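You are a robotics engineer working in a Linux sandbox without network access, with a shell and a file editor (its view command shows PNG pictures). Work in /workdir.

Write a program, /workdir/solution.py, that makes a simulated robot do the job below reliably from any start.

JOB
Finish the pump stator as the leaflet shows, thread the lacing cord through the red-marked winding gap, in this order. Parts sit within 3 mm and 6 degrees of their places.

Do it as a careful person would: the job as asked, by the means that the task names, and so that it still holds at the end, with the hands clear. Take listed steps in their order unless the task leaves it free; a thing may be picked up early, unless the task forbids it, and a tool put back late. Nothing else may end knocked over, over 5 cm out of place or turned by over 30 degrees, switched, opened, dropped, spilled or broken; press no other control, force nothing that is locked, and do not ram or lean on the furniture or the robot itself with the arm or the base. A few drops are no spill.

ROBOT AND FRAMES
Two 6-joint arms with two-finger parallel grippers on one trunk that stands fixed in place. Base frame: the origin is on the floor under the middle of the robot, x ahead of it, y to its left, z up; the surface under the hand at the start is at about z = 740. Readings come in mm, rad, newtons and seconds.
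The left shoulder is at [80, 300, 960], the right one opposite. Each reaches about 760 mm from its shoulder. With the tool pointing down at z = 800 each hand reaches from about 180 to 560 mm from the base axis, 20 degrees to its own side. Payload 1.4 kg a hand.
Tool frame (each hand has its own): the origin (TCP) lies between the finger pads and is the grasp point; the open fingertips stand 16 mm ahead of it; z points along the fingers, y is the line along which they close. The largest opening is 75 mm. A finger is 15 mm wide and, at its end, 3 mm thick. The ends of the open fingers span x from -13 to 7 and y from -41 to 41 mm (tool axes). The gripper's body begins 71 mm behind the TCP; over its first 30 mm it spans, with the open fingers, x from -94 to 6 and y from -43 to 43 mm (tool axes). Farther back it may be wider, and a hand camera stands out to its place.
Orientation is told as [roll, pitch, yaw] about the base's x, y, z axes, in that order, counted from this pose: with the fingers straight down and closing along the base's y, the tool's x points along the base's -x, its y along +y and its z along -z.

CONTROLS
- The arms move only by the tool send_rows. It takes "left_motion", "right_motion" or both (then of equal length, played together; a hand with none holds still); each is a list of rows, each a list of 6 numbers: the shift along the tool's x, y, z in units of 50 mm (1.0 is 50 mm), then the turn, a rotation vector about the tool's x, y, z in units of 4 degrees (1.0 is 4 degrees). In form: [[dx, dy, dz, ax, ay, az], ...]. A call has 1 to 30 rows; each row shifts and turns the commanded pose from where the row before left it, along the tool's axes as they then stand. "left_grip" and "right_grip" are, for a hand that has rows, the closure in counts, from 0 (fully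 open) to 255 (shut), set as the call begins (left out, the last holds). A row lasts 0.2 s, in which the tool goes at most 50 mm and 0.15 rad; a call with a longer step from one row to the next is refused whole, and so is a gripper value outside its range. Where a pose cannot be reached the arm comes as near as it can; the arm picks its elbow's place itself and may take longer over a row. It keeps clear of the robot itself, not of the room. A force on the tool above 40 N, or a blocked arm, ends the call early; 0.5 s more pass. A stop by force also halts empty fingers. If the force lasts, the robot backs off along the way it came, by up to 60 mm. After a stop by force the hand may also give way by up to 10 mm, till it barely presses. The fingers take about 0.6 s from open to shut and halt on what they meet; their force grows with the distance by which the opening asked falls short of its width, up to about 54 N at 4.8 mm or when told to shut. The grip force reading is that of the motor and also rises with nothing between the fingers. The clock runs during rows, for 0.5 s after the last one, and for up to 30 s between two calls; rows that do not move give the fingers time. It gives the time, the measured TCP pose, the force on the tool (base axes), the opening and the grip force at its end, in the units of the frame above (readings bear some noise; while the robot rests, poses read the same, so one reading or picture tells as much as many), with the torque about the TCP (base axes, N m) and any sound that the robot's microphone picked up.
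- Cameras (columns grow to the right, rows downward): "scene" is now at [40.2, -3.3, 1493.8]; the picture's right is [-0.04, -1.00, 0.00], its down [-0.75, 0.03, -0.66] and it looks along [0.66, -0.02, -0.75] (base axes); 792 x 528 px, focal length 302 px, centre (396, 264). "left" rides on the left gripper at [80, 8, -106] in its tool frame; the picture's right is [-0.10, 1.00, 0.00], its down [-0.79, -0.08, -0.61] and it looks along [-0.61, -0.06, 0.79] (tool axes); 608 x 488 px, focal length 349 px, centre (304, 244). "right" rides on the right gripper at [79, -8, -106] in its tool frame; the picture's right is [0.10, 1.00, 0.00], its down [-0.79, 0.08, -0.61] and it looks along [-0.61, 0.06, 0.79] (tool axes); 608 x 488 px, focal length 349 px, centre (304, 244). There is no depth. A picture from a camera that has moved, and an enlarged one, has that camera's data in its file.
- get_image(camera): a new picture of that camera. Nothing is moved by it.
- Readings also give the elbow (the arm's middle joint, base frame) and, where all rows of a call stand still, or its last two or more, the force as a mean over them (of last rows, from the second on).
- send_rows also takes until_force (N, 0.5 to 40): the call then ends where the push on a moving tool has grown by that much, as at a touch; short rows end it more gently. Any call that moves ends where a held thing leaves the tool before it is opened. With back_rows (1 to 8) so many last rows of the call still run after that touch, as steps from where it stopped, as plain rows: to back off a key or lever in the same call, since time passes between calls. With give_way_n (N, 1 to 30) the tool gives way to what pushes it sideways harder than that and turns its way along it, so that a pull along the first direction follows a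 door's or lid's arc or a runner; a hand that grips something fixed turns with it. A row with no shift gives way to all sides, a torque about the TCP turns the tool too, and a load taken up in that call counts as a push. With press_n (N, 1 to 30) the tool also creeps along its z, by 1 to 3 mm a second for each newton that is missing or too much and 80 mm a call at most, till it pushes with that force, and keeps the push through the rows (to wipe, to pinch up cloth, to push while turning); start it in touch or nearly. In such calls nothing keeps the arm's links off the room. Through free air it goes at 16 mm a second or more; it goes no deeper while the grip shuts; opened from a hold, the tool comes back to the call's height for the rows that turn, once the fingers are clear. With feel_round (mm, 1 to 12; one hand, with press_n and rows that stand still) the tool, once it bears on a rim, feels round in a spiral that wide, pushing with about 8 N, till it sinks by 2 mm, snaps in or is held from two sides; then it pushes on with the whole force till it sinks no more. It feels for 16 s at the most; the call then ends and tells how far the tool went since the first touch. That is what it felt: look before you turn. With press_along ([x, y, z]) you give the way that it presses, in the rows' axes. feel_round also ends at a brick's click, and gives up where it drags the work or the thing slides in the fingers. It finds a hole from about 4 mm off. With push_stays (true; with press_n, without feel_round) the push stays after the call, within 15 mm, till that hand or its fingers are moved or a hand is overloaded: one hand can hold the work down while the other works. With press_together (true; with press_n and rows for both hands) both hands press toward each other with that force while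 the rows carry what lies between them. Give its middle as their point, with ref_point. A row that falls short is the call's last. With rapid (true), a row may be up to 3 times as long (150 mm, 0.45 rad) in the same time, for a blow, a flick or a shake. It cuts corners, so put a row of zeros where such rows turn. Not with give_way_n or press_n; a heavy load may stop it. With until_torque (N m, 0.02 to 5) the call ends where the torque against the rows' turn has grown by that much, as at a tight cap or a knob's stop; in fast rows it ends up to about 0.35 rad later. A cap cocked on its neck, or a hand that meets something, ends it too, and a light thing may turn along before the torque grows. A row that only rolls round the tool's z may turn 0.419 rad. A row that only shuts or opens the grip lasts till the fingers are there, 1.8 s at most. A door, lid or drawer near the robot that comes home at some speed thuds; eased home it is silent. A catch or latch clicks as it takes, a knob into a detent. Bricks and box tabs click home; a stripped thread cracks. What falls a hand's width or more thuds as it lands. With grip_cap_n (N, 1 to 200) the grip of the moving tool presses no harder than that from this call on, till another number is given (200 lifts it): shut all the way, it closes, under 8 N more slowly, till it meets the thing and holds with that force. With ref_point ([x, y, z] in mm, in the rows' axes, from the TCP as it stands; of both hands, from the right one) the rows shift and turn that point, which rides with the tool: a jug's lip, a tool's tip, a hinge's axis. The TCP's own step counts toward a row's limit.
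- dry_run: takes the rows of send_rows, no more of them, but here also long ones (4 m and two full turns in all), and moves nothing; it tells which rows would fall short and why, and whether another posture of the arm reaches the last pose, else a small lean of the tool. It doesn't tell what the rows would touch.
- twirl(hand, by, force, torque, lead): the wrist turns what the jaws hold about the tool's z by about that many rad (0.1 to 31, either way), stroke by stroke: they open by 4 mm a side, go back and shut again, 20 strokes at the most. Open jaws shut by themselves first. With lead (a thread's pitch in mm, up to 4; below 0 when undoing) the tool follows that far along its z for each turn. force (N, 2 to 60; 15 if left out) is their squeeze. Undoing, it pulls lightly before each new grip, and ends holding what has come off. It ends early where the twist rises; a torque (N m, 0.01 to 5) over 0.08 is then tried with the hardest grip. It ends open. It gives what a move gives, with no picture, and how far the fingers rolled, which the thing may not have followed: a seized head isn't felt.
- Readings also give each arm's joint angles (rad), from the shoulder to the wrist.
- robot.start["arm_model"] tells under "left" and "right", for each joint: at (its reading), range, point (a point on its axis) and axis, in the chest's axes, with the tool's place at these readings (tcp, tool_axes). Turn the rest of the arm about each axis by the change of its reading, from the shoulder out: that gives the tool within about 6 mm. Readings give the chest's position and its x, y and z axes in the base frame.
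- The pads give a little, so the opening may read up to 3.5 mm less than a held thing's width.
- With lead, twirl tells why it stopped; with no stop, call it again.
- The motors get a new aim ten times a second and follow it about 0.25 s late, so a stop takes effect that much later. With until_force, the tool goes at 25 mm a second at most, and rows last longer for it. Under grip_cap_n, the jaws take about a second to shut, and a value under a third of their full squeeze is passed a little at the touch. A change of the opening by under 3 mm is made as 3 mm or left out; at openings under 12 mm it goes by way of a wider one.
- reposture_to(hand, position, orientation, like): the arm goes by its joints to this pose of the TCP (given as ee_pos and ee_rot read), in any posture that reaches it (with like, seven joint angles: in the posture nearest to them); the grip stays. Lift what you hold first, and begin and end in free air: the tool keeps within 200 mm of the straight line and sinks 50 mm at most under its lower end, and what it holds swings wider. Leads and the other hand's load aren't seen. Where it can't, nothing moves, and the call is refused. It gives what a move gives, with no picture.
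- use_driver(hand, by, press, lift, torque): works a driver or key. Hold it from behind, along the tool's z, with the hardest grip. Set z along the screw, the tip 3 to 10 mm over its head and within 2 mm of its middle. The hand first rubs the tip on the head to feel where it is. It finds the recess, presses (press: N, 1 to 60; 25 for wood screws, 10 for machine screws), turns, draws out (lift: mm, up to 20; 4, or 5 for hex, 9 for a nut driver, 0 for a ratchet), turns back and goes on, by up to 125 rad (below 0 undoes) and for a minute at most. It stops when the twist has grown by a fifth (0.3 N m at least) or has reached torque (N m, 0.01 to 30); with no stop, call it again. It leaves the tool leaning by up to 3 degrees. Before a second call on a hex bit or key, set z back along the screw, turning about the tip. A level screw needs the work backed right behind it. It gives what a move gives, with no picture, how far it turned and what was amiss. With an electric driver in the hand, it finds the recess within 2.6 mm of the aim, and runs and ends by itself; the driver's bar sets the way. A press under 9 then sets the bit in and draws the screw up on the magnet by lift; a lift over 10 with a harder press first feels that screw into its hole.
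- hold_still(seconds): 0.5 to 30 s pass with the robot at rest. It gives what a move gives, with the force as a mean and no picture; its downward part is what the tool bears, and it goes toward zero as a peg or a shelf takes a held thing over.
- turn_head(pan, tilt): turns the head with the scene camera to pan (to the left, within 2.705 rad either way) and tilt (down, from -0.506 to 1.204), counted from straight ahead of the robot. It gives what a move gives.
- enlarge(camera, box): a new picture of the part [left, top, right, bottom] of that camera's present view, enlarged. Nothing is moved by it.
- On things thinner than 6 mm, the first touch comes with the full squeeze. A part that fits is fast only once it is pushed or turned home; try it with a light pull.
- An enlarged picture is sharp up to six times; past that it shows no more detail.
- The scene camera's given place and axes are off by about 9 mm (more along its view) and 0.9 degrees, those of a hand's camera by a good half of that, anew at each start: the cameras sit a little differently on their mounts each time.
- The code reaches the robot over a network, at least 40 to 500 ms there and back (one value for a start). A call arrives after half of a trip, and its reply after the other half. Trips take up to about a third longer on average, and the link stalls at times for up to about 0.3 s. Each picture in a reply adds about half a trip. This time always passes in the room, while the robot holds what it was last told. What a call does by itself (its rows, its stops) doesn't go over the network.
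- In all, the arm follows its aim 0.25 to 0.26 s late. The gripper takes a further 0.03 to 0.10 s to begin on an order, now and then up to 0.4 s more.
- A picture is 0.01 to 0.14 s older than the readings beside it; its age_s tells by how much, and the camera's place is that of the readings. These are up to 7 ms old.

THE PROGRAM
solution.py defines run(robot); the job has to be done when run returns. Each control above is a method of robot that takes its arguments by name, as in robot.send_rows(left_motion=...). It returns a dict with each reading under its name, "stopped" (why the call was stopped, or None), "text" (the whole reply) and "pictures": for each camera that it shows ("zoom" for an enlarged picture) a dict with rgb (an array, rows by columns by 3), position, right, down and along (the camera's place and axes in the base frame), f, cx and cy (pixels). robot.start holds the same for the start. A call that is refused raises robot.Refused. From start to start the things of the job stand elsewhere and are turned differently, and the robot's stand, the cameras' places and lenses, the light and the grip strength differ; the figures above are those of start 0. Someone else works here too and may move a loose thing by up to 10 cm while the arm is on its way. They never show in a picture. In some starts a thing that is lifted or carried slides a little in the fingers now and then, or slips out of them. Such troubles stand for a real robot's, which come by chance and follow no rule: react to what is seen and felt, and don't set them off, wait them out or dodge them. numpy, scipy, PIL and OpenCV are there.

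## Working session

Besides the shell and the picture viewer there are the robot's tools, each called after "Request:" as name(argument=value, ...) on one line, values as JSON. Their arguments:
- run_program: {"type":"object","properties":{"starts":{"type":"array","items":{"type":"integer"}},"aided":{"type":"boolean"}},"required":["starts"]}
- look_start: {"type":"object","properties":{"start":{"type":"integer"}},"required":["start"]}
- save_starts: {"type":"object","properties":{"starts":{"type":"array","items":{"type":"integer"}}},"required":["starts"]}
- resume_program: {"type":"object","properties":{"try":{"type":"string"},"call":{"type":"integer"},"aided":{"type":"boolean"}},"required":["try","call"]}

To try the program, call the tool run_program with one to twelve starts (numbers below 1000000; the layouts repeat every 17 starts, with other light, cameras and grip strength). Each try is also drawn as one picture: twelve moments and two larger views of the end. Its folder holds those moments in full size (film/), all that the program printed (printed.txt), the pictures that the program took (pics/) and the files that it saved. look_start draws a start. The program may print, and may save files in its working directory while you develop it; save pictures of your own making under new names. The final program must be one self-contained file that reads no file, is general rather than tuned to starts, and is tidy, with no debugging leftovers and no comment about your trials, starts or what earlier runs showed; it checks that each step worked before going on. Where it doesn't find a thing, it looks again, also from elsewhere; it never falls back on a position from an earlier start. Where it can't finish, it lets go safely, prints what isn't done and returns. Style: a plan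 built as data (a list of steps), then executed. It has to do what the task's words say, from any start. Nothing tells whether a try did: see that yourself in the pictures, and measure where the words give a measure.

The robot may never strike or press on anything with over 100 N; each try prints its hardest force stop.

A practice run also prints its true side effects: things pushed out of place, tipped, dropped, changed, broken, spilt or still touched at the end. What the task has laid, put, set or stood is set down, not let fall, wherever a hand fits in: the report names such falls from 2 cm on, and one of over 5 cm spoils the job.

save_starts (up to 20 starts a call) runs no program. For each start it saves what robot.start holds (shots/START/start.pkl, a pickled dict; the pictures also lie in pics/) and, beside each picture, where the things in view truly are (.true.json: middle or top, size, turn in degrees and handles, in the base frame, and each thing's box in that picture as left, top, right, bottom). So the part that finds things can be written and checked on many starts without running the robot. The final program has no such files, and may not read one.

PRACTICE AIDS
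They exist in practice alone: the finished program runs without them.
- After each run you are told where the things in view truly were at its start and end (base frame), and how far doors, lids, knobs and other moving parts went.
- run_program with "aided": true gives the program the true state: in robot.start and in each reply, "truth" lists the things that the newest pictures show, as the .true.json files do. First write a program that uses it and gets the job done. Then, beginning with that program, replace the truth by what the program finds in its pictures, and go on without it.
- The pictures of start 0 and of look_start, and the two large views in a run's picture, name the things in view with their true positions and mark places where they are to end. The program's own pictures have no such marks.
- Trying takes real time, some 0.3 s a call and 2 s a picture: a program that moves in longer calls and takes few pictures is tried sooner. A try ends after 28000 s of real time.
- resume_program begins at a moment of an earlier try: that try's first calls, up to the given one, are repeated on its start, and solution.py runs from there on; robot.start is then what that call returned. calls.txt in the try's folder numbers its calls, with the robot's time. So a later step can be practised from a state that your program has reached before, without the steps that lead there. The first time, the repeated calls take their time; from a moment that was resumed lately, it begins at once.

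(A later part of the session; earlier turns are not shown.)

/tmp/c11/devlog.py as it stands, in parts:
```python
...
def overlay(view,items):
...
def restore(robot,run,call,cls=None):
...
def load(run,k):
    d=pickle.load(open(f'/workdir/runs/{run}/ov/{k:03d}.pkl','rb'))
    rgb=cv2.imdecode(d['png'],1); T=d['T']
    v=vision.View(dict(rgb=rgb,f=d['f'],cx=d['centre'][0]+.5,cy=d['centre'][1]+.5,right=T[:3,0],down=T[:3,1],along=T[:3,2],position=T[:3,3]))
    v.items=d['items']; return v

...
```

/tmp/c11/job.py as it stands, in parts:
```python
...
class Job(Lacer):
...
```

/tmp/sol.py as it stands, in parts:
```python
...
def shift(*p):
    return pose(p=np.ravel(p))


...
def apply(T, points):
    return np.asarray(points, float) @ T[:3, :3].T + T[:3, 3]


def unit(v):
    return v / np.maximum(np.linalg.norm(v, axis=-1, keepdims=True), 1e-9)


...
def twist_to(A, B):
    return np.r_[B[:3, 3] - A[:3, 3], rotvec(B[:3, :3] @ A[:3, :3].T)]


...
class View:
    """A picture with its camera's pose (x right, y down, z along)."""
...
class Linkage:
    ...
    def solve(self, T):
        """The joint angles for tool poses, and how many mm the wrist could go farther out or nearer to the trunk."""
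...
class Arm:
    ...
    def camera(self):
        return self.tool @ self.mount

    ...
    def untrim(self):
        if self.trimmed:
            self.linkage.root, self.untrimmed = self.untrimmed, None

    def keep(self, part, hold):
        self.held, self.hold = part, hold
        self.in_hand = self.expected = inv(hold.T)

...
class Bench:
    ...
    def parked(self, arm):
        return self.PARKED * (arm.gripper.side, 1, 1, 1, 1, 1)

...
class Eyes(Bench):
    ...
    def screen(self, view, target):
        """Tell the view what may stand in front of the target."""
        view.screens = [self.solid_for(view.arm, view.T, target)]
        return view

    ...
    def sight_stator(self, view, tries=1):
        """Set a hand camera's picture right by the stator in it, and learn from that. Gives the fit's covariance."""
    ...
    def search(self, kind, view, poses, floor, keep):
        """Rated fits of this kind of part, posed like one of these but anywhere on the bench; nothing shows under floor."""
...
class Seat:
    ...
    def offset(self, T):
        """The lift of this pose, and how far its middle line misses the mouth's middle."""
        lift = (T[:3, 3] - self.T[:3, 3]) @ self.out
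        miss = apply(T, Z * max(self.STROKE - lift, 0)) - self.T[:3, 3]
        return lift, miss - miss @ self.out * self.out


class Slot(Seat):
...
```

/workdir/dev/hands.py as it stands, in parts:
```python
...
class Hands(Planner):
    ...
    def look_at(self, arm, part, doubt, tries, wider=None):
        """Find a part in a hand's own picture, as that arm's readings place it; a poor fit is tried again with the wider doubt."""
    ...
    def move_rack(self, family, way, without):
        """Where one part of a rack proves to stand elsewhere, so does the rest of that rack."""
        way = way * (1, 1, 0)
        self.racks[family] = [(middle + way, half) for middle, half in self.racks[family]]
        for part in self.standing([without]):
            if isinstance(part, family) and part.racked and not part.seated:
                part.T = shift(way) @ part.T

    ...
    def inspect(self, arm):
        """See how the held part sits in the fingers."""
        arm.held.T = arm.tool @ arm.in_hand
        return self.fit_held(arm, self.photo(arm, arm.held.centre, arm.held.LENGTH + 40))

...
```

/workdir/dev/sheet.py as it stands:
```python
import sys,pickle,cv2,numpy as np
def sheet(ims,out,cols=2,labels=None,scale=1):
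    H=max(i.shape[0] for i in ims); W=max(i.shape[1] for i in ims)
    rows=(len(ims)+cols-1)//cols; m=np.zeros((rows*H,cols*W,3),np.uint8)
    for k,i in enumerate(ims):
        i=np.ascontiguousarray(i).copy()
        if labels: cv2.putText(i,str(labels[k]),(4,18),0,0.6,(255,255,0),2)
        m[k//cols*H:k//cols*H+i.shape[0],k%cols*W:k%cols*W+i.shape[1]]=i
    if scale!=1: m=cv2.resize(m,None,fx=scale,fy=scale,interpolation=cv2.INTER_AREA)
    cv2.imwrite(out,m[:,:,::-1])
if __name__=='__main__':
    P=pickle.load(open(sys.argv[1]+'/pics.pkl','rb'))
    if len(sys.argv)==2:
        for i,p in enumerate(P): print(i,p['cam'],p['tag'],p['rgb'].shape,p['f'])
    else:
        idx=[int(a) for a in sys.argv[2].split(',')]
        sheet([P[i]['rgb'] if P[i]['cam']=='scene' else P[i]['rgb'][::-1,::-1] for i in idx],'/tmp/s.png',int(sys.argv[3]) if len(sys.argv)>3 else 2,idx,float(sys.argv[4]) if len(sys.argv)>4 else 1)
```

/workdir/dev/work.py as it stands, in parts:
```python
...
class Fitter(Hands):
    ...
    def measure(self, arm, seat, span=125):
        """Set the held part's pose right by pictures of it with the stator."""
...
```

```bash
cd /workdir/dev; cat > rep173.py <<'E'
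import devlog,pickle,json,cv2,builtins,traceback,sys
builtins.traceback=traceback
devlog.STATE['offline']=True
from job import *
from sheet import sheet
R='/workdir/runs/043_start173/pics/'
start=pickle.load(open('/workdir/shots/173/start.pkl','rb'))
class Rb: pass
rb=Rb(); rb.start=start
fresh=Job(rb)
job=devlog.restore(rb,'044_start173',6,Job)
def pic(n):
    d=json.load(open(R+f'{n:03d}_zoom.json')); d['rgb']=cv2.imread(R+f'{n:03d}_zoom.png')[:,:,::-1].copy(); return d
def at(k,n):
    arm=job.arms[k]; p=pic(n)
    arm.read=arm.on_base.solve(View(p).told@inv(fresh.arms[k].mount))[0]; arm.told=arm.read.copy()
    v=View(p,arm.camera); v.arm=arm; return v
if __name__=='__main__':
    ims=[]
    for k,ns in ((0,(10,13,17,21)),(1,(25,29,32,36))):
        for g,n in enumerate(ns):
            job.arms[k].untrim(); job.arms[k].opening=0
            v=at(k,n); job.sight_stator(v,30 if g<3 else 10)
            if k: ims.append(devlog.overlay(v,[(job.stator,HERE)]))
        job.arms[k].untrim(); job.arms[k].read=job.parked(job.arms[k])-job.arms[k].offsets
    ref=pickle.load(open('/workdir/runs/044_start173/cp/45.pkl','rb'))
    arm=job.arms[1]; job.parts=ref.parts; job.racks=ref.racks
    for a in 'held hold in_hand expected opening'.split(): setattr(arm,a,getattr(ref.arms[1],a))
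    seat=Slot(56.25)
    for n in (62,70,76,78,80,83,91,96):
        job.photo=lambda *a,n=n: at(1,n)
        at(1,n); job.measure(arm,seat); print(n,seat.offset(arm.held.T)[0]-seat.STROKE,seat.offset(arm.held.T)[1])
        v=at(1,n); ims.append(devlog.overlay(v,[(job.stator,HERE),(arm.held,arm.held.T)]))
    sheet(ims,'/tmp/s.png',4,None,0.75)
E
./py rep173.py
```

```text
    3 c6 t0 stator left 0.73 527 [-21.8   -6.27   2.56  -2.18  -0.18   0.16] 
    5 c6 t0 stator left 0.80 577 [-0.58 -2.84  0.94  0.31  0.17  0.03] 
    7 c6 t0 stator left 0.71 482 [ 3.2  -1.98  2.82 -0.26 -0.48 -0.03] 
    8 c6 t0 stator left 0.74 481 [-1.16 -0.26 -0.43  0.14  0.23  0.05] 
   10 c6 t0 stator right 0.67 404 [ -5.21 -12.9   -8.58  -0.3    3.17  -1.73] 
   13 c6 t0 stator right 0.70 506 [ 1.92 -0.82  0.11  0.21  0.64  0.75] 
   15 c6 t0 stator right 0.75 517 [ 1.7   0.76  7.02 -0.59 -0.46  0.55] 
   16 c6 t0 stator right 0.61 418 [ 1.71  0.02 -0.5  -0.06 -0.24 -0.44] 
   17 c6 t0 stator right 0.80 215 [-3.48  2.63 -0.05 -0.06  0.09  0.33] 
   18 c6 t0 held slot wedge 0.81 90 [-1.32 -0.36 -1.26 -0.15  1.12 -0.19] 
62 38.098681083955555 [ 3.53 -3.48  0.  ]
   18 c6 t0 stator right 0.74 295 [ 2.93 -0.61  0.02  0.08  0.03 -0.15] 
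   19 c6 t0   wide 0.71 70 [ 2.22 -0.34  5.46 -0.15 -1.27 -0.18] 
   19 c6 t0 held slot wedge 0.57 63 [-0.77 -0.49 -0.9  -0.31  0.72 -0.08] 
70 11.089226293199076 [-2.42  1.51  0.  ]
   20 c6 t0 stator right 0.76 254 [ 0.65 -0.91 -0.17  0.04 -0.05 -0.05] 
   20 c6 t0   wide 0.78 77 [ 2.08 -0.35  5.46 -0.16 -1.1  -0.21] 
   20 c6 t0 held slot wedge 0.57 64 [-2.71 -0.7  -1.76 -0.56  2.08 -0.04] 
76 4.365686868364087 [-1.6  0.2  0. ]
   21 c6 t0 stator right 0.77 266 [ 0.22 -0.4  -0.14  0.04 -0.01 -0.04] 
   21 c6 t0   wide 0.71 70 [ 2.05 -0.34  5.44 -0.16 -0.94 -0.14] 
   21 c6 t0 held slot wedge 0.58 66 [-1.94 -0.48 -1.56 -0.31  1.53 -0.09] 
78 3.9320920793162273 [-0.14  1.51  0.  ]
   22 c6 t0 stator right 0.75 257 [ 0.43 -0.48  0.01  0.03 -0.02 -0.03] 
   22 c6 t0   wide 0.70 69 [ 1.95 -0.37  5.41 -0.21 -1.12 -0.15] 
   22 c6 t0 held slot wedge 0.59 66 [-1.64 -0.49 -1.42 -0.31  1.34 -0.09] 
80 3.7867349771882104 [-0.11  1.43  0.  ]
   23 c6 t0 stator right 0.77 267 [-0.07  0.13 -0.07  0.02  0.01 -0.  ] 
   23 c6 t0   wide 0.70 71 [ 0.28 -0.43  5.36 -0.32 -0.05 -0.1 ] 
   23 c6 t0 held slot wedge 0.49 55 [-1.88 -0.57 -1.46 -0.44  1.48 -0.06] 
83 4.534564251149696 [0.2  0.12 0.  ]
   24 c6 t0 stator right 0.74 130 [-0.13 -0.2   0.18 -0.01 -0.05  0.03] 
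   25 c6 t0   wide 0.63 48 [ 2.94 -0.31  5.51 -0.12 -2.19 -0.12] 
   25 c6 t0 held slot wedge 0.51 39 [ 0.61 -0.34 -0.02 -0.15 -0.33 -0.09] 
91 -5.787166532935245 [2.98 3.26 0.  ]
   25 c6 t0 stator right 0.78 120 [-0.65  0.73 -0.   -0.06 -0.09  0.08] 
   26 c6 t0   wide 0.72 42 [ 4.23 -0.41  5.6  -0.24 -3.21 -0.13] 
   26 c6 t0 held slot wedge 0.52 30 [ 0.47 -0.5   0.05 -0.32 -0.24 -0.1 ] 
96 -6.881554167470497 [3.24 3.52 0.  ]
```

View /tmp/s.png

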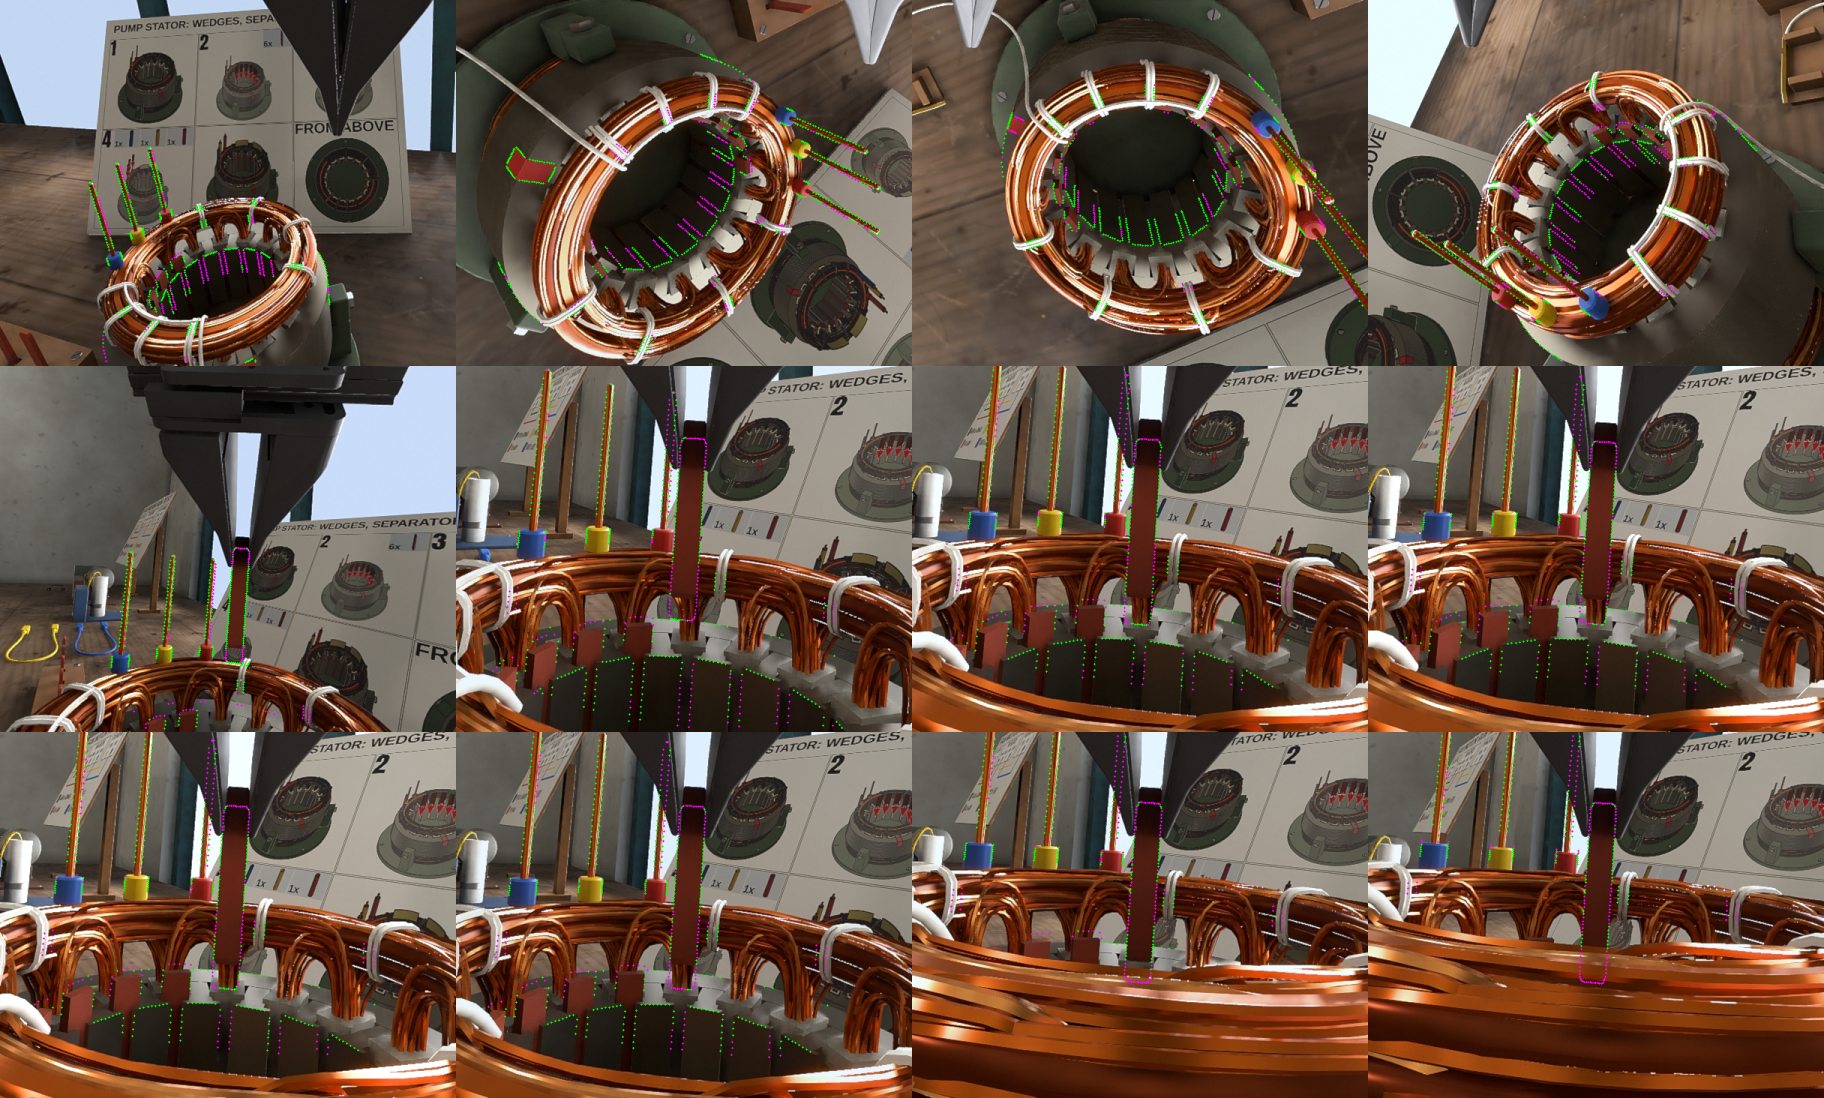

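```bash
cd /workdir/dev; cat > /tmp/z.py <<'E'
from rep173 import *
job=devlog.restore(rb,'044_start173',31,Job)
import rep173; rep173.job=job
arm=job.arms[1]; seat=Slot(56.25)
chain=job.chain(seat,[p for p in job.parts if isinstance(p,Wedge)]); part=chain.part; hold=chain.links[0][1]
part.T=chain.start; doubt=np.r_[7, 7, 3.2, np.radians([2, 2, 2])]; arm.opening=22
ims=[]
def show(n): ims.append(devlog.overlay(job.screen(at(1,n),part),[(part,part.T)]))
job.photo=lambda *a: at(1,47); at(1,47)
fit=job.look_at(arm,part,np.diag(doubt**2),8); sight=np.r_[unit(part.centre - arm.camera[:3, 3]), 0, 0, 0]
job.move_rack(Wedge, apply(fit.T, part.middle) - part.centre, part); part.T=fit.T; show(47)
d=fit.covariance+3*job.DRIFT
job.photo=lambda *a: at(1,51); at(1,51); print('tool vs plan',twist_to(part.T @ hold.T @ shift(-Z * 14),arm.tool))
fit=job.look_at(arm,part,d,3,d+np.outer(sight,sight)*36); part.T=fit.T; show(51)
job.photo=lambda *a: at(1,59); at(1,59); print('tool vs plan',twist_to(shift(Z*40)@part.T @ hold.T,arm.tool)); arm.opening=7.8; arm.keep(part,hold)
job.inspect(arm); show(59)
ims+=[cv2.imread(f'/workdir/runs/044_start173/ov/{k:03d}.jpg')[:,:,::-1] for k in (12,13,14)]
sheet(ims,'/tmp/s.png',3)
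E
./py /tmp/z.py
```

```text
    0 c31 t0 chain 12.80 [('right', 6)] 33.00 
    1 c31 t0 look right slot wedge 0.88 77 [ 1.5   4.36 -0.68  1.23 -1.1   0.13] [2.23 1.37 1.34] 
tool vs plan [-1.45  0.56  1.68  0.01  0.   -0.01]
    1 c31 t0 look right slot wedge 0.99 82 [ 2.69 -4.07  0.5  -0.32 -0.93 -0.55] [1.49 0.19 0.14] 
tool vs plan [ -0.69  -0.71 -10.99  -0.     0.01  -0.  ]
    2 c31 t0 held slot wedge 0.73 81 [-0.5  -0.05 -1.07  0.11  0.6  -0.14] 
```

View /tmp/s.png

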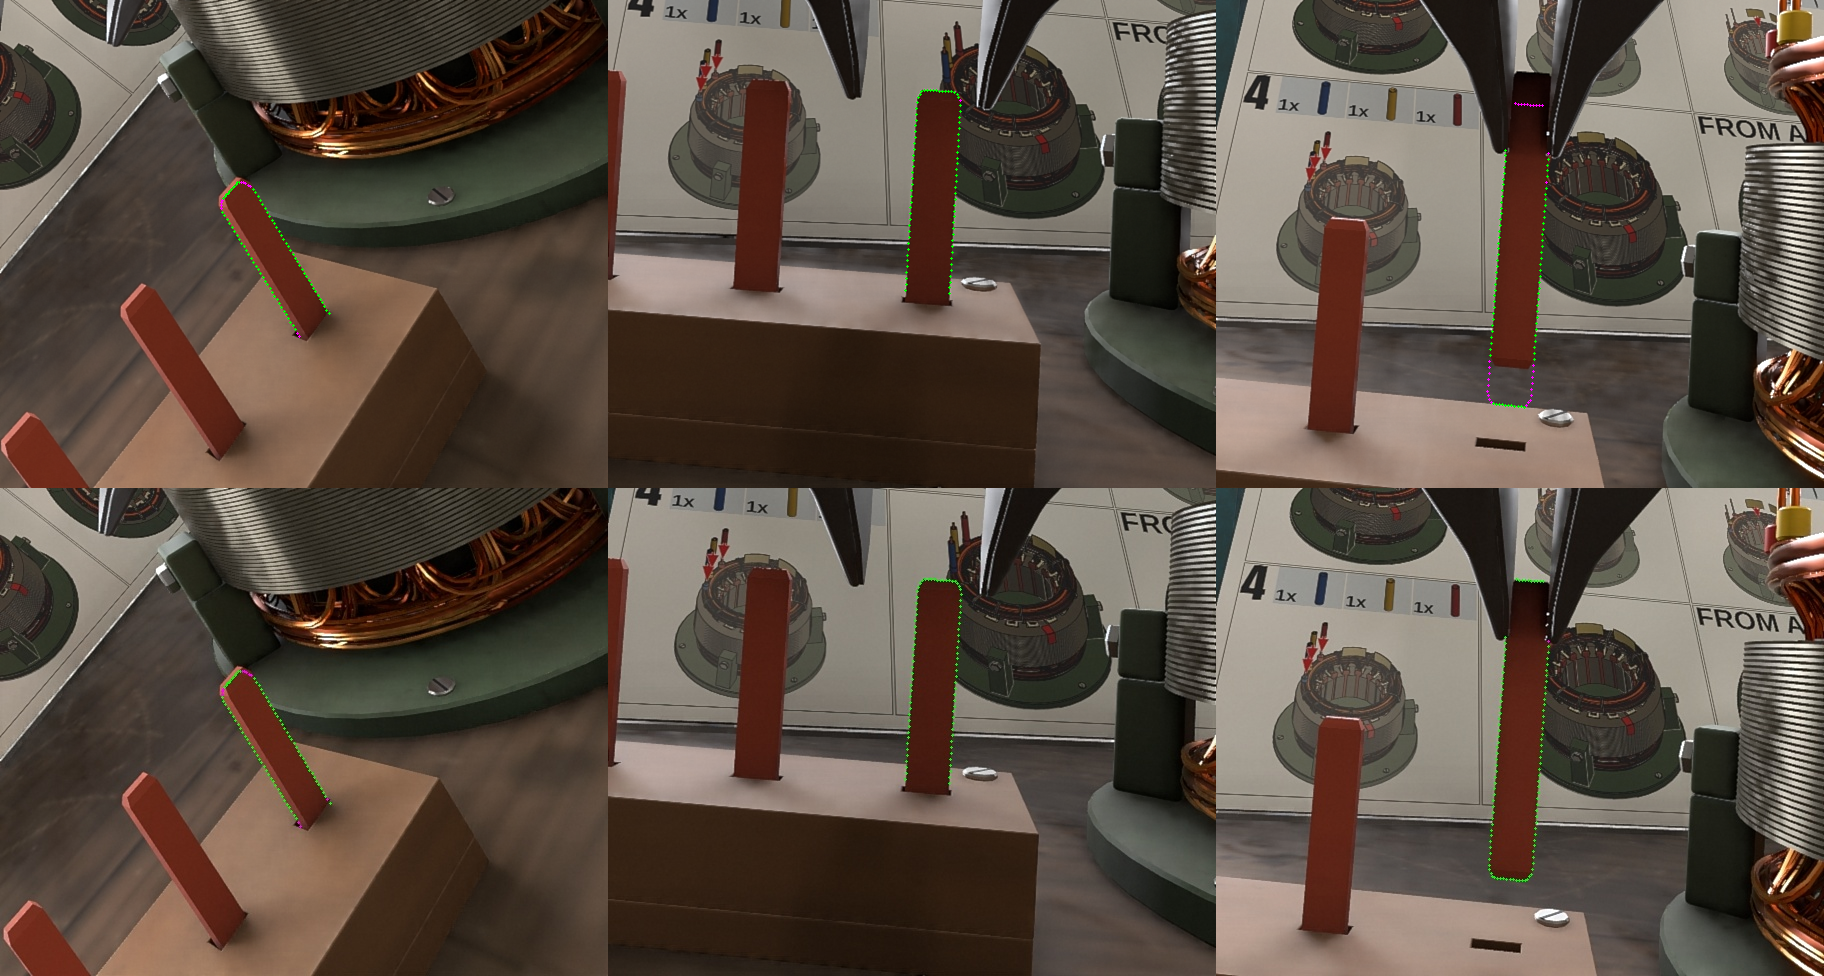

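```bash
cd /workdir; cat > /tmp/st.py <<'E'
import glob,re,collections,numpy as np
rel=collections.defaultdict(list); ent=collections.Counter(); held=collections.defaultdict(list)
for f in sorted(glob.glob('/workdir/runs/0[234]*/log.txt')):
    if int(f.split('/')[3][:3])<26: continue
    step=None; lift=None; first=False
    for l in open(f):
        m=re.search(r'===== (\d+)',l)
        if m: k=int(m[1]); step='wedge' if 5<=k<=10 else 'sep' if 11<=k<=13 else 'sleeve' if 14<=k<=16 else 'bodkin'
        m=re.search(r' chain .*\] ([\d.]+)',l)
        if m: lift=float(m[1])
        if ' closed ' in l: first=True
        m=re.search(r' held [a-z ]+ ([\d.]+) (\d+)',l)
        if m and first: held[step].append(float(m[1])); first=False
        m=re.search(r'ENTRY (\w+)',l)
        if m: ent[step,m[1]]+=1
        m=re.search(r'RELEASE (\w+) \(\(([-\d.]+)\), \(\[(.*)\]',l)
        if m and lift is not None: rel[step].append((float(m[2])-lift,float(m[2]),m[1],f.split('/')[3],m[3]))
print(ent)
for s,v in rel.items():
    print(s,len(v),np.percentile([a[0] for a in v],[5,50,75,90,95,99]).round(1))
    for a in sorted(v,reverse=True)[:9]: print('   ',round(a[0],1),round(a[1],1),*a[2:])
for s,v in held.items(): print(s,len(v),np.percentile(v,[1,2,5,10,25,50]).round(2))
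E
python3 /tmp/st.py; ls -d runs/*/ov; grep -c SLID runs/0[34]*/log.txt | grep -v ':0'; sed -n '/^class Part/,$p' dev/shapes.py
```

```text
Counter({('wedge', 'True'): 73, ('sep', 'True'): 39, ('sleeve', 'True'): 37, ('bodkin', 'True'): 21, ('sleeve', 'False'): 9, ('sep', 'False'): 3, ('wedge', 'False'): 2})
sep 39 [-0.3  0.6  5.4  5.9  5.9  6. ]
    6.0 6.0 True 032_start171 2.13, 0.35, 0.  
    5.9 5.9 True 031_start158 3.13, 0.04, 0.  
    5.9 5.9 True 032_start172 2.47, 0.67, 0.  
    5.9 5.9 True 032_start164  2.45, -0.86,  0.  
    5.9 5.9 True 032_start170 2.78, 0.29, 0.  
    5.8 5.8 True 032_start161  2.63, -0.14,  0.  
    5.7 5.7 True 031_start159 2.66, 1.22, 0.  
    5.7 5.7 True 032_start162 2.5 , 0.61, 0.  
    5.5 5.5 True 032_start168 2.63, 0.83, 0.  
wedge 73 [-0.6  0.4  0.7  0.9  1.1  1.1]
    1.2 34.2 True 032_start165  0.93, -0.74,  0.  
    1.1 34.1 True 032_start165  0.89, -1.51,  0.  
    1.1 34.1 True 032_start170  1.38, -0.5 ,  0.  
    1.1 34.1 True 032_start165  0.7 , -1.44,  0.  
    1.1 34.1 True 032_start166  2.17, -1.54,  0.  
    1.0 34.0 True 032_start167 0.44, 0.89, 0.  
    0.9 33.9 True 032_start164  0.99, -0.38,  0.  
    0.9 30.9 True 032_start166  1.08, -0.58,  0.  
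    0.9 33.9 True 032_start172 0.23, 0.94, 0.  
sleeve 37 [-1.5  0.2  0.5  0.8  1.   1.3]
    1.4 4.4 True 032_start166 0.12, 0.1 , 0.  
    1.1 4.1 True 032_start167 0.78, 0.06, 0.  
    1.0 4.0 True 032_start165  0.41, -0.32,  0.  
    0.9 3.9 True 032_start161 0.06, 0.65, 0.  
    0.8 3.8 True 032_start170 -0.75,  0.5 ,  0.  
    0.8 3.8 True 032_start161 1.04, 0.17, 0.  
    0.7 3.7 True 032_start170 -0.  ,  0.69,  0.  
    0.6 3.6 True 032_start170 -0.26, -0.75,  0.  
    0.6 3.6 True 032_start171  0.47, -0.12,  0.  
bodkin 21 [-1.   0.2  0.6  2.4  3.1  3.5]
    3.6 15.6 True 032_start171  0.25, -0.25, -1.04
    3.1 18.1 True 042_start186 -0.55,  0.55,  0.18
    2.4 20.4 True 041_start169 -0.87,  0.87, -0.28
    1.0 19.0 True 042_start169 -0.99,  0.99,  0.1 
    0.7 18.7 True 042_start271  0.26, -0.26, -1.61
    0.6 18.6 True 041_start203 -0.85,  0.85,  0.98
    0.6 15.6 True 032_start167  0.42, -0.42,  0.9 
    0.6 18.6 True 042_start237 -0.26,  0.26,  0.09
    0.4 15.4 True 042_start254  0.51, -0.51, -0.72
sep 54 [0.19 0.27 0.3  0.33 0.75 0.92]
wedge 81 [0.81 0.88 0.94 0.97 0.99 1.  ]
sleeve 37 [0.32 0.53 0.71 0.72 0.79 0.91]
bodkin 23 [0.4  0.4  0.41 0.43 0.48 0.53]
runs/044_start173/ov
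runs/032_start162/log.txt:1
runs/032_start163/log.txt:1
runs/032_start164/log.txt:1
runs/032_start165/log.txt:1
runs/032_start167/log.txt:1
class Part:
    """A loose part. Its frame has the origin at the end that goes in first, and z along its length.

    In its rack, which is RACK high, that end stands FOOT over the bench. SHOWN is the stretch that shows when it is in place.
    It may lie at any of the ROLLS; LOOKALIKES are the turns that can't be told from afar then. A search is SURE at that rating.
    """

    TURNS, ROLLS, LOOKALIKES, CORD, SURE = (0, 180), (0,), (HERE, turn(Z, 90)), np.inf, 0.45
    seated, lost, misses = False, False, 0

    def __init__(self, T, racked=False):
        self.T, self.home, self.racked = T, T, racked
        self.middle = Z * self.LENGTH / 2
        self.half = np.r_[self.HALF, self.LENGTH / 2]
        self.spots = np.vstack([line(corner, corner + Z * self.LENGTH, 4) for corner in level_ring(self.HALF, 0)])

    @classmethod
    def symmetries(cls):
        return [flip @ turn(Z, angle) for flip in (HERE, shift(Z * cls.LENGTH) @ turn(X, 180)) for angle in cls.TURNS]

    def twins(self):
        """The poses that this part may be taken to have; one from a rack keeps its sides as they are."""
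        return [self.T] if self.racked else [self.T @ S for S in self.symmetries()]

    def edges(self, eye):
        return contour(self.CORNERS, eye, self.CUE)

    def distance(self, points):
        return box_distance(points, self.middle, self.half)

    @classmethod
    def lying(cls, roll=0):
        """Its pose when it lies level with its middle at the origin and its leading end toward x."""
        return turn(Y, -90) @ turn(Z, roll) @ shift(-Z * cls.LENGTH / 2)

    def favour(self, view, T):
        """What else in a picture speaks for this pose."""
        return 0.0

    @property
    def centre(self):
        return apply(self.T, self.middle)

    def spine(self, low, high):
        return line(Z * low, Z * high, 3)


class Wedge(Part):
    NAME, CUE, HALF, LENGTH = "slot wedge", (1.0, -1.4, 0, 0), (1.5, 4.5), 62.0
    FOOT, RACK, SHOWN = 8.0, 28.0, (55, 62)
    CORNERS = np.vstack([level_ring((1, 3.5), 0), level_ring(HALF, 2), level_ring(HALF, 60), level_ring((1, 3.5), 62)])


class Sleeve(Part):
    HALF, LENGTH = (3.8, 3.8), 45.0
    FOOT, RACK, SHOWN, LOOKALIKES = 20.0, 20.0, (10, 45), (HERE,)
    CORNERS = np.array([station(angle, radius, z)[:3, 3] for angle in range(0, 360, 15)
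                        for radius, z in ((3.4, 0), (3.82, 0.4), (3.82, 44.6), (3.4, 45))])

    def edges(self, eye):
        """Its contour, and the near half of the rim that faces the eye."""
        toward = np.degrees(np.arctan2(eye[1], eye[0]))
        rims = [arc(3.45, z, (0, way), EITHER, 0.3, (toward - 50, toward + 50))
                for z, way in ((0.15, -1), (self.LENGTH - 0.15, 1)) if way * unit(eye - Z * z)[2] > 0.3]
        return np.vstack([contour(self.CORNERS, eye, self.CUE, (1.5, 0.3)), *rims])

    def twins(self):
        return [T @ turn(Z, angle) for T in super().twins()[::2] for angle in range(0, 360, 15)]

    def distance(self, points):
        return box_distance(np.c_[np.hypot(points[:, 0], points[:, 1]), points[:, 2]], (0, 22.5), (3.8, 22.5))


class BlueSleeve(Sleeve):
    NAME, CUE, COLOUR = "blue sleeve", BLUE, "blue"


class YellowSleeve(Sleeve):
    NAME, CUE, COLOUR, SURE = "yellow sleeve", YELLOW, "yellow", 0.36


class RedSleeve(Sleeve):
    NAME, CUE, COLOUR, SURE = "red sleeve", RED, "red", 0.55


class Separator(Part):
    """A thin sheet, bent round a centre that lies on its -x."""

    NAME, CUE, HALF, LENGTH = "phase separator", STRAW, (0.5, 17.0), 28.0
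    FOOT, RACK, SHOWN = 12.0, 20.0, (20, 28)
    RADIUS, SPAN, TURNS, ROLLS, SURE = 60.0, 16.3, (0,), (0, 180), 0.38
    LOOKALIKES = [shift(Z * 14) @ turn(X, spin) @ turn(Z, roll) @ shift(-Z * 14) for spin in (0, 90) for roll in (0, 180)]
    # Their rack goes on in a plate with the bodkin's two rests: middles, from the last separator, and half sizes.
    RACK_END = (((-1, 31, 10), (25, 7, 10)), ((-1, 82, 2), (14, 44, 2)), ((-1, 77, 7), (10, 3, 7)), ((-1, 117, 7), (10, 3, 7)))

    def __init__(self, T, racked=False):
        super().__init__(T, racked)
        self.spots = np.array([self.on_sheet(angle, z) for angle in np.linspace(-self.SPAN, self.SPAN, 9)
                               for z in np.linspace(0, self.LENGTH, 6)])
        joints = np.array([[self.on_sheet(angle, z, out) for z in (0, self.LENGTH) for out in (-self.HALF[0], self.HALF[0])]
                           for angle in np.linspace(-self.SPAN, self.SPAN, 6)])
        self.pieces = np.concatenate([joints[:-1], joints[1:]], 1)

    def on_sheet(self, angle, z, out=0.0):
        return station(angle, self.RADIUS + out, z)[:3, 3] - X * self.RADIUS

    def spine(self, low, high):
        return self.spots[(self.spots[:, 2] >= low) & (self.spots[:, 2] <= high)]

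    def edges(self, eye):
        return outline(self.pieces, eye, self.CUE)

    def distance(self, points):
        x, y, z = (points + X * self.RADIUS).T
        return box_distance(np.c_[np.hypot(x, y) - self.RADIUS, np.arctan2(y, x) * self.RADIUS, z], self.middle, self.half)


class Bodkin(Part):
    """Its point leads; the cord leaves its other end and reaches CORD mm from the knot on the stator."""

    NAME, CUE, HALF, LENGTH, CORD = "lacing bodkin", YELLOW, (1.5, 2.5), 58.0, 270.0
    SHOWN, ROLLS, EYE = (0, 15), (0, 90), 54.0
    LOOKALIKES = [flip @ turn(Z, roll) for flip in (HERE, shift(Z * LENGTH) @ turn(X, 180)) for roll in range(0, 360, 90)]
    CORNERS = np.vstack([level_ring((1.35, 0.15), 0.4), level_ring((1.35, 2.3), 8), level_ring((1.35, 2.3), 57.9)])

    @classmethod
    def symmetries(cls):
        return [turn(Z, angle) for angle in cls.TURNS]

    def twins(self):
        return [self.T]

    @property
    def tail(self):
        return apply(self.T, Z * self.LENGTH)

    def edges(self, eye):
        rows = [contour(self.CORNERS, eye, self.CUE, (1.5, 0.6)), flanks(eye, np.zeros(3), 0.95, 60, 63, WHITE, 0.5)]
        sight = unit(eye - self.middle)
        if (np.abs(sight[:2]) * self.HALF[::-1] > 0.55).all():
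            crease = np.r_[np.sign(sight[:2]) * (1.35, 2.3), 0]
            rows.append(edge(crease + Z * 9, crease + Z * 56, crease, EITHER))
        if unit(eye - Z * self.EYE)[0] > 0.3:
            rows.append(moved(shift(self.HALF[0], 0, self.EYE) @ turn(Y, 90), arc(1.1, 0, (1, 0), (-0.8, -0.2, 0.6, 0), 0.35)))
        return np.vstack(rows)

    def favour(self, view, T):
        """The white cord tells its tail from its point."""
        fan = np.array([[(x * k, y * k, 32 + k) for k in range(6)] for x in (-0.5, 0, 0.5) for y in (-0.5, 0, 0.5)])
        tail, point = (sample(view.shades, view.project(apply(T, self.middle + fan * way))[0])[..., 2].mean(1).max() for way in (1, -1))
        return 0.3 * np.tanh(2 * (tail - point))

    def cord(self, view, T):
        """Frames on the bench, 2 mm apart with x along the cord, that follow it from the tail in a picture from above."""
        tail = view.at_height(view.project(apply(T, Z * self.LENGTH))[0], BENCH + 1.5)
        traces = [(0, [shift(tail) @ headed(unit(T[:3, 2] * (1, 1, 0))) @ shift(Y * aside)]) for aside in range(-3, 4)]
        probes = [[(x, y, 0) for x in (0.5, 1.5, 2.5)] for y in (-2.5, -0.5, 0.5, 2.5)]
        for _ in range(20):
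            bends = [(score - angle ** 2 / 1000, frames, frames[-1] @ turn(Z, angle))
                     for score, frames in traces for angle in range(-24, 25, 6)]
            blue = sample(view.shades, view.project([apply(bend, probes) for _, _, bend in bends])[0])[..., 2].mean(2)
            traces = [(score + across @ (-1, 1, 1, -1), frames + [bend @ shift(X * 2)])
                      for (score, frames, bend), across in zip(bends, blue)]
            traces = heapq.nlargest(30, traces, key=lambda trace: trace[0])
        return traces[0][1]


class Rests:
    """The bodkin's two rests and their plate, given as boxes."""

    def __init__(self, boxes):
        self.boxes = boxes

    def edges(self, eye):
        rows = []
        for (middle, half), (along, i, j) in itertools.product(self.boxes, ((X, Y, Z), (Y, X, Z), (Z, X, Y))):
            for one, other in itertools.product((i, -i), (j, -j) if along is Z else (j,)):
                corner, way = middle + (half - 0.2) * (one + other), along * (half - 1)
                if max((eye - corner) @ one, (eye - corner) @ other) > 0:
                    rows.append(edge(corner - way, corner + way, one + other, EITHER, 1 + half[1] / 40))
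        return np.vstack(rows)
```

```bash
cd /workdir; grep -B2 -A1 SLID runs/032*/log.txt | cut -c1-170; cat > solution.py <<'E'
def run(robot):
    s=robot.start
    print({k:s[k] for k in s if k.startswith('right_') and 'joint' not in k})
    r=robot.get_image(camera='right')
    t=r['truth']; t=t if isinstance(t,list) else t['things']
    print([(x['centre'],x.get('tilt')) for x in t if 'wedge' in x['name']])
E
```

```text
runs/032_start162/log.txt- 1118 c430 t798 closed 0.00 [ 0.56  0.28  0.05 -0.11 -0.34  0.02] [-0.17 -0.26  0.09] 
runs/032_start162/log.txt- 1122 c432 t801   wide 0.90 114 [-0.95 -1.09 -1.07  1.01  1.11  2.31] 
runs/032_start162/log.txt: 1122 c432 t801 SLID 
runs/032_start162/log.txt- 1122 c432 t801 held phase separator 0.90 114 [-0.95 -1.09 -1.07  1.01  1.11  2.31] [ov215]
--
runs/032_start163/log.txt- 1091 c410 t824 closed 0.00 [-0.1  -0.06 -0.07  0.12 -0.25 -0.33] [-0.62  0.18  0.42] 
runs/032_start163/log.txt- 1096 c412 t827   wide 0.87 76 [-0.48  0.85 -0.03  0.12  0.64  0.9 ] 
runs/032_start163/log.txt: 1096 c412 t827 SLID 
runs/032_start163/log.txt- 1096 c412 t827 held phase separator 0.87 76 [-0.48  0.85 -0.03  0.12  0.64  0.9 ] [ov204]
--
runs/032_start164/log.txt-  748 c294 t603 closed 0.00 [ 0.86  0.17  0.78 -0.13  0.23 -0.36] [-1.83  0.69  0.45] 
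runs/032_start164/log.txt-  754 c296 t606   wide 0.71 60 [-0.9  -3.   -1.83 -4.68  2.08 -1.09] 
runs/032_start164/log.txt:  754 c296 t606 SLID 
runs/032_start164/log.txt-  754 c296 t606 held phase separator 0.71 60 [-0.9  -3.   -1.83 -4.68  2.08 -1.09] [ov124]
--
runs/032_start165/log.txt- 1066 c397 t750 closed 0.40 [-0.17 -0.63 -0.31 -0.11  0.17 -0.17] [ 2.05 -0.74  0.44] 
runs/032_start165/log.txt- 1072 c399 t752   wide 0.78 92 [-1.14  3.43 -0.11  0.54  1.46  1.08] 
runs/032_start165/log.txt: 1072 c399 t752 SLID 
runs/032_start165/log.txt- 1072 c399 t752 held phase separator 0.78 92 [-1.14  3.43 -0.11  0.54  1.46  1.08] [ov185]
--
runs/032_start167/log.txt- 1297 c483 t899 closed 0.00 [ 0.88 -0.48  0.28  0.01  0.5  -0.62] [-2.73 -1.69  0.13] 
runs/032_start167/log.txt- 1301 c485 t902   wide 0.97 76 [-0.37  0.84 -1.7  -0.06  0.57  0.37] 
runs/032_start167/log.txt: 1301 c485 t902 SLID 
runs/032_start167/log.txt- 1301 c485 t902 held phase separator 0.97 76 [-0.37  0.84 -1.7  -0.06  0.57  0.37] [ov234]
```

Request:
resume_program(try="043_start173", call=41, aided=true)

```text
start 173: the program ran to its end; ended at 123 s after 1 calls; force stops 0; side effects: none; picture: runs/046_start173/film.png
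truly, at the start (base frame, mm): slot wedge middle [546.0, 315.0, 779.0], turned -90.0 degrees; slot wedge middle [546.0, 279.0, 779.0], turned -90.0 degrees; slot wedge middle [546.0, 243.0, 779.0], turned -90.0 degrees; slot wedge middle [546.0, 207.0, 779.0], turned -90.0 degrees; slot wedge middle [546.0, 171.0, 779.0], turned -90.0 degrees; slot wedge middle [546.0, 135.0, 779.0], turned -90.0 degrees; phase separator middle [525.0, -250.0, 766.0], turned -90.0 degrees; phase separator middle [525.0, -298.0, 766.0], turned -90.0 degrees; phase separator middle [525.0, -346.0, 766.0], turned -90.0 degrees; red lead sleeve middle [525.0, -432.0, 782.0], turned -90.0 degrees; yellow lead sleeve middle [525.0, -469.0, 782.0], turned -90.0 degrees; blue lead sleeve middle [525.0, -395.0, 782.0], turned -90.0 degrees; lacing cord middle [503.0, -104.0, 772.0]; red-marked winding gap top [554.0, -46.0, 843.0], turned -45.0 degrees; yellow patch lead middle [500.0, 499.0, 743.0]; blue patch lead middle [600.0, 499.0, 743.0]
truly, at the end (base frame, mm): slot wedge middle [546.0, 315.0, 779.0], turned -90.0 degrees; slot wedge middle [546.0, 279.0, 779.0], turned -90.0 degrees; slot wedge middle [546.0, 243.0, 779.0], turned -90.0 degrees; slot wedge middle [546.0, 207.0, 779.0], turned -90.0 degrees; slot wedge middle [546.0, 171.0, 779.0], turned -90.0 degrees; slot wedge middle [546.0, 135.0, 779.0], turned -90.0 degrees; phase separator middle [525.0, -250.0, 766.0], turned -90.0 degrees; phase separator middle [525.0, -298.0, 766.0], turned -90.0 degrees; phase separator middle [525.0, -346.0, 766.0], turned -90.0 degrees; red lead sleeve middle [525.0, -432.0, 782.0], turned -90.0 degrees; yellow lead sleeve middle [525.0, -469.0, 782.0], turned -90.0 degrees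; blue lead sleeve middle [525.0, -395.0, 782.0], turned -90.0 degrees; red-marked winding gap top [554.0, -46.0, 843.0], turned -45.0 degrees; pump stator leaflet middle [849.0, 106.0, 873.0], turned -77.0 degrees; yellow patch lead middle [500.0, 499.0, 743.0]; yellow plug middle [474.0, 610.0, 746.0], turned 0.0 degrees
{'right_ee_pos': [543.4, 127.2, 805.2], 'right_ee_rot': [-0.028, -0.989, -0.007], 'right_wrist_force': [0.0, 0.3, 0.8], 'right_mean force': [1.01, 1.69, -0.15], 'right_torque': [0.0, -0.03, -0.02], 'right_opening': 22.0, 'right_grip_force': 0.1, 'right_elbow': [236.1, -94.0, 1041.1]}
[([546.0, 315.0, 779.0], 2), ([546.0, 279.0, 779.0], 2), ([546.0, 243.0, 779.0], 2), ([546.0, 207.0, 779.0], 2), ([546.0, 171.0, 779.0], 2), ([546.0, 135.0, 779.0], 2)]
```

Request:
resume_program(try="043_start173", call=42, aided=true)

```text
start 173: the program ran to its end; ended at 126 s after 1 calls; force stops 0; side effects: ws wedge5 is still touched; picture: runs/047_start173/film.png
truly, at the start (base frame, mm): slot wedge middle [546.0, 315.0, 779.0], turned -90.0 degrees; slot wedge middle [546.0, 279.0, 779.0], turned -90.0 degrees; slot wedge middle [546.0, 243.0, 779.0], turned -90.0 degrees; slot wedge middle [546.0, 207.0, 779.0], turned -90.0 degrees; slot wedge middle [546.0, 171.0, 779.0], turned -90.0 degrees; slot wedge middle [546.0, 135.0, 779.0], turned -90.0 degrees; phase separator middle [525.0, -250.0, 766.0], turned -90.0 degrees; phase separator middle [525.0, -298.0, 766.0], turned -90.0 degrees; phase separator middle [525.0, -346.0, 766.0], turned -90.0 degrees; red lead sleeve middle [525.0, -432.0, 782.0], turned -90.0 degrees; yellow lead sleeve middle [525.0, -469.0, 782.0], turned -90.0 degrees; blue lead sleeve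 middle [525.0, -395.0, 782.0], turned -90.0 degrees; lacing cord middle [503.0, -104.0, 772.0]; red-marked winding gap top [554.0, -46.0, 843.0], turned -45.0 degrees; yellow patch lead middle [500.0, 499.0, 743.0]; blue patch lead middle [600.0, 499.0, 743.0]
truly, at the end (base frame, mm): slot wedge middle [546.0, 315.0, 779.0], turned -90.0 degrees; slot wedge middle [546.0, 279.0, 779.0], turned -90.0 degrees; slot wedge middle [546.0, 243.0, 779.0], turned -90.0 degrees; slot wedge middle [546.0, 207.0, 779.0], turned -90.0 degrees; slot wedge middle [546.0, 171.0, 779.0], turned -90.0 degrees; slot wedge middle [546.0, 134.0, 779.0], turned -90.0 degrees; phase separator middle [525.0, -250.0, 766.0], turned -90.0 degrees; phase separator middle [525.0, -298.0, 766.0], turned -90.0 degrees; phase separator middle [525.0, -346.0, 766.0], turned -90.0 degrees; red lead sleeve middle [525.0, -432.0, 782.0], turned -90.0 degrees; yellow lead sleeve middle [525.0, -469.0, 782.0], turned -90.0 degrees; blue lead sleeve middle [525.0, -395.0, 782.0], turned -90.0 degrees; red-marked winding gap top [554.0, -46.0, 843.0], turned -45.0 degrees; pump stator leaflet middle [849.0, 106.0, 873.0], turned -77.0 degrees; yellow patch lead middle [500.0, 499.0, 743.0]; yellow plug middle [474.0, 610.0, 746.0], turned 0.0 degrees
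{'right_ee_pos': [542.2, 126.5, 800.3], 'right_ee_rot': [-0.023, -0.988, -0.009], 'right_wrist_force': [0.5, 1.1, 0.4], 'right_mean force': [0.89, 1.61, -0.42], 'right_torque': [-0.07, -0.02, -0.03], 'right_opening': 8.1, 'right_grip_force': 52.7, 'right_elbow': [236.1, -94.0, 1042.1]}
[([546.0, 315.0, 779.0], 2), ([546.0, 279.0, 779.0], 2), ([546.0, 243.0, 779.0], 2), ([546.0, 207.0, 779.0], 2), ([546.0, 171.0, 779.0], 2), ([546.0, 134.0, 779.0], 2)]
```

Request:
resume_program(try="043_start173", call=43, aided=true)

```text
start 173: the program ran to its end; ended at 129 s after 1 calls; force stops 0; side effects: ws wedge5 is still touched; picture: runs/048_start173/film.png
truly, at the start (base frame, mm): slot wedge middle [546.0, 315.0, 779.0], turned -90.0 degrees; slot wedge middle [546.0, 279.0, 779.0], turned -90.0 degrees; slot wedge middle [546.0, 243.0, 779.0], turned -90.0 degrees; slot wedge middle [546.0, 207.0, 779.0], turned -90.0 degrees; slot wedge middle [546.0, 171.0, 779.0], turned -90.0 degrees; slot wedge middle [546.0, 135.0, 779.0], turned -90.0 degrees; phase separator middle [525.0, -250.0, 766.0], turned -90.0 degrees; phase separator middle [525.0, -298.0, 766.0], turned -90.0 degrees; phase separator middle [525.0, -346.0, 766.0], turned -90.0 degrees; red lead sleeve middle [525.0, -432.0, 782.0], turned -90.0 degrees; yellow lead sleeve middle [525.0, -469.0, 782.0], turned -90.0 degrees; blue lead sleeve middle [525.0, -395.0, 782.0], turned -90.0 degrees; lacing cord middle [503.0, -104.0, 772.0]; red-marked winding gap top [554.0, -46.0, 843.0], turned -45.0 degrees; yellow patch lead middle [500.0, 499.0, 743.0]; blue patch lead middle [600.0, 499.0, 743.0]
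truly, at the end (base frame, mm): slot wedge middle [546.0, 315.0, 779.0], turned -90.0 degrees; slot wedge middle [546.0, 279.0, 779.0], turned -90.0 degrees; slot wedge middle [546.0, 243.0, 779.0], turned -90.0 degrees; slot wedge middle [546.0, 207.0, 779.0], turned -90.0 degrees; slot wedge middle [546.0, 171.0, 779.0], turned -90.0 degrees; slot wedge middle [545.0, 134.0, 813.0], turned -90.0 degrees; phase separator middle [525.0, -250.0, 766.0], turned -90.0 degrees; phase separator middle [525.0, -298.0, 766.0], turned -90.0 degrees; phase separator middle [525.0, -346.0, 766.0], turned -90.0 degrees; red lead sleeve middle [525.0, -432.0, 782.0], turned -90.0 degrees; yellow lead sleeve middle [525.0, -469.0, 782.0], turned -90.0 degrees; blue lead sleeve middle [525.0, -395.0, 782.0], turned -90.0 degrees; red-marked winding gap top [554.0, -46.0, 843.0], turned -45.0 degrees; pump stator leaflet middle [849.0, 106.0, 873.0], turned -77.0 degrees; yellow patch lead middle [500.0, 499.0, 743.0]; yellow plug middle [474.0, 610.0, 746.0], turned 0.0 degrees
{'right_ee_pos': [541.8, 126.5, 834.8], 'right_ee_rot': [-0.035, -0.981, 0.002], 'right_wrist_force': [0.1, 0.1, -0.3], 'right_mean force': [-1.98, -2.51, -1.21], 'right_torque': [0.04, -0.03, 0.0], 'right_opening': 8.1, 'right_grip_force': 52.7, 'right_elbow': [233.1, -97.0, 1052.1]}
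[([546.0, 315.0, 779.0], 2), ([546.0, 279.0, 779.0], 2), ([546.0, 243.0, 779.0], 2), ([546.0, 207.0, 779.0], 2), ([546.0, 171.0, 779.0], 2), ([545.0, 134.0, 813.0], 2)]
```

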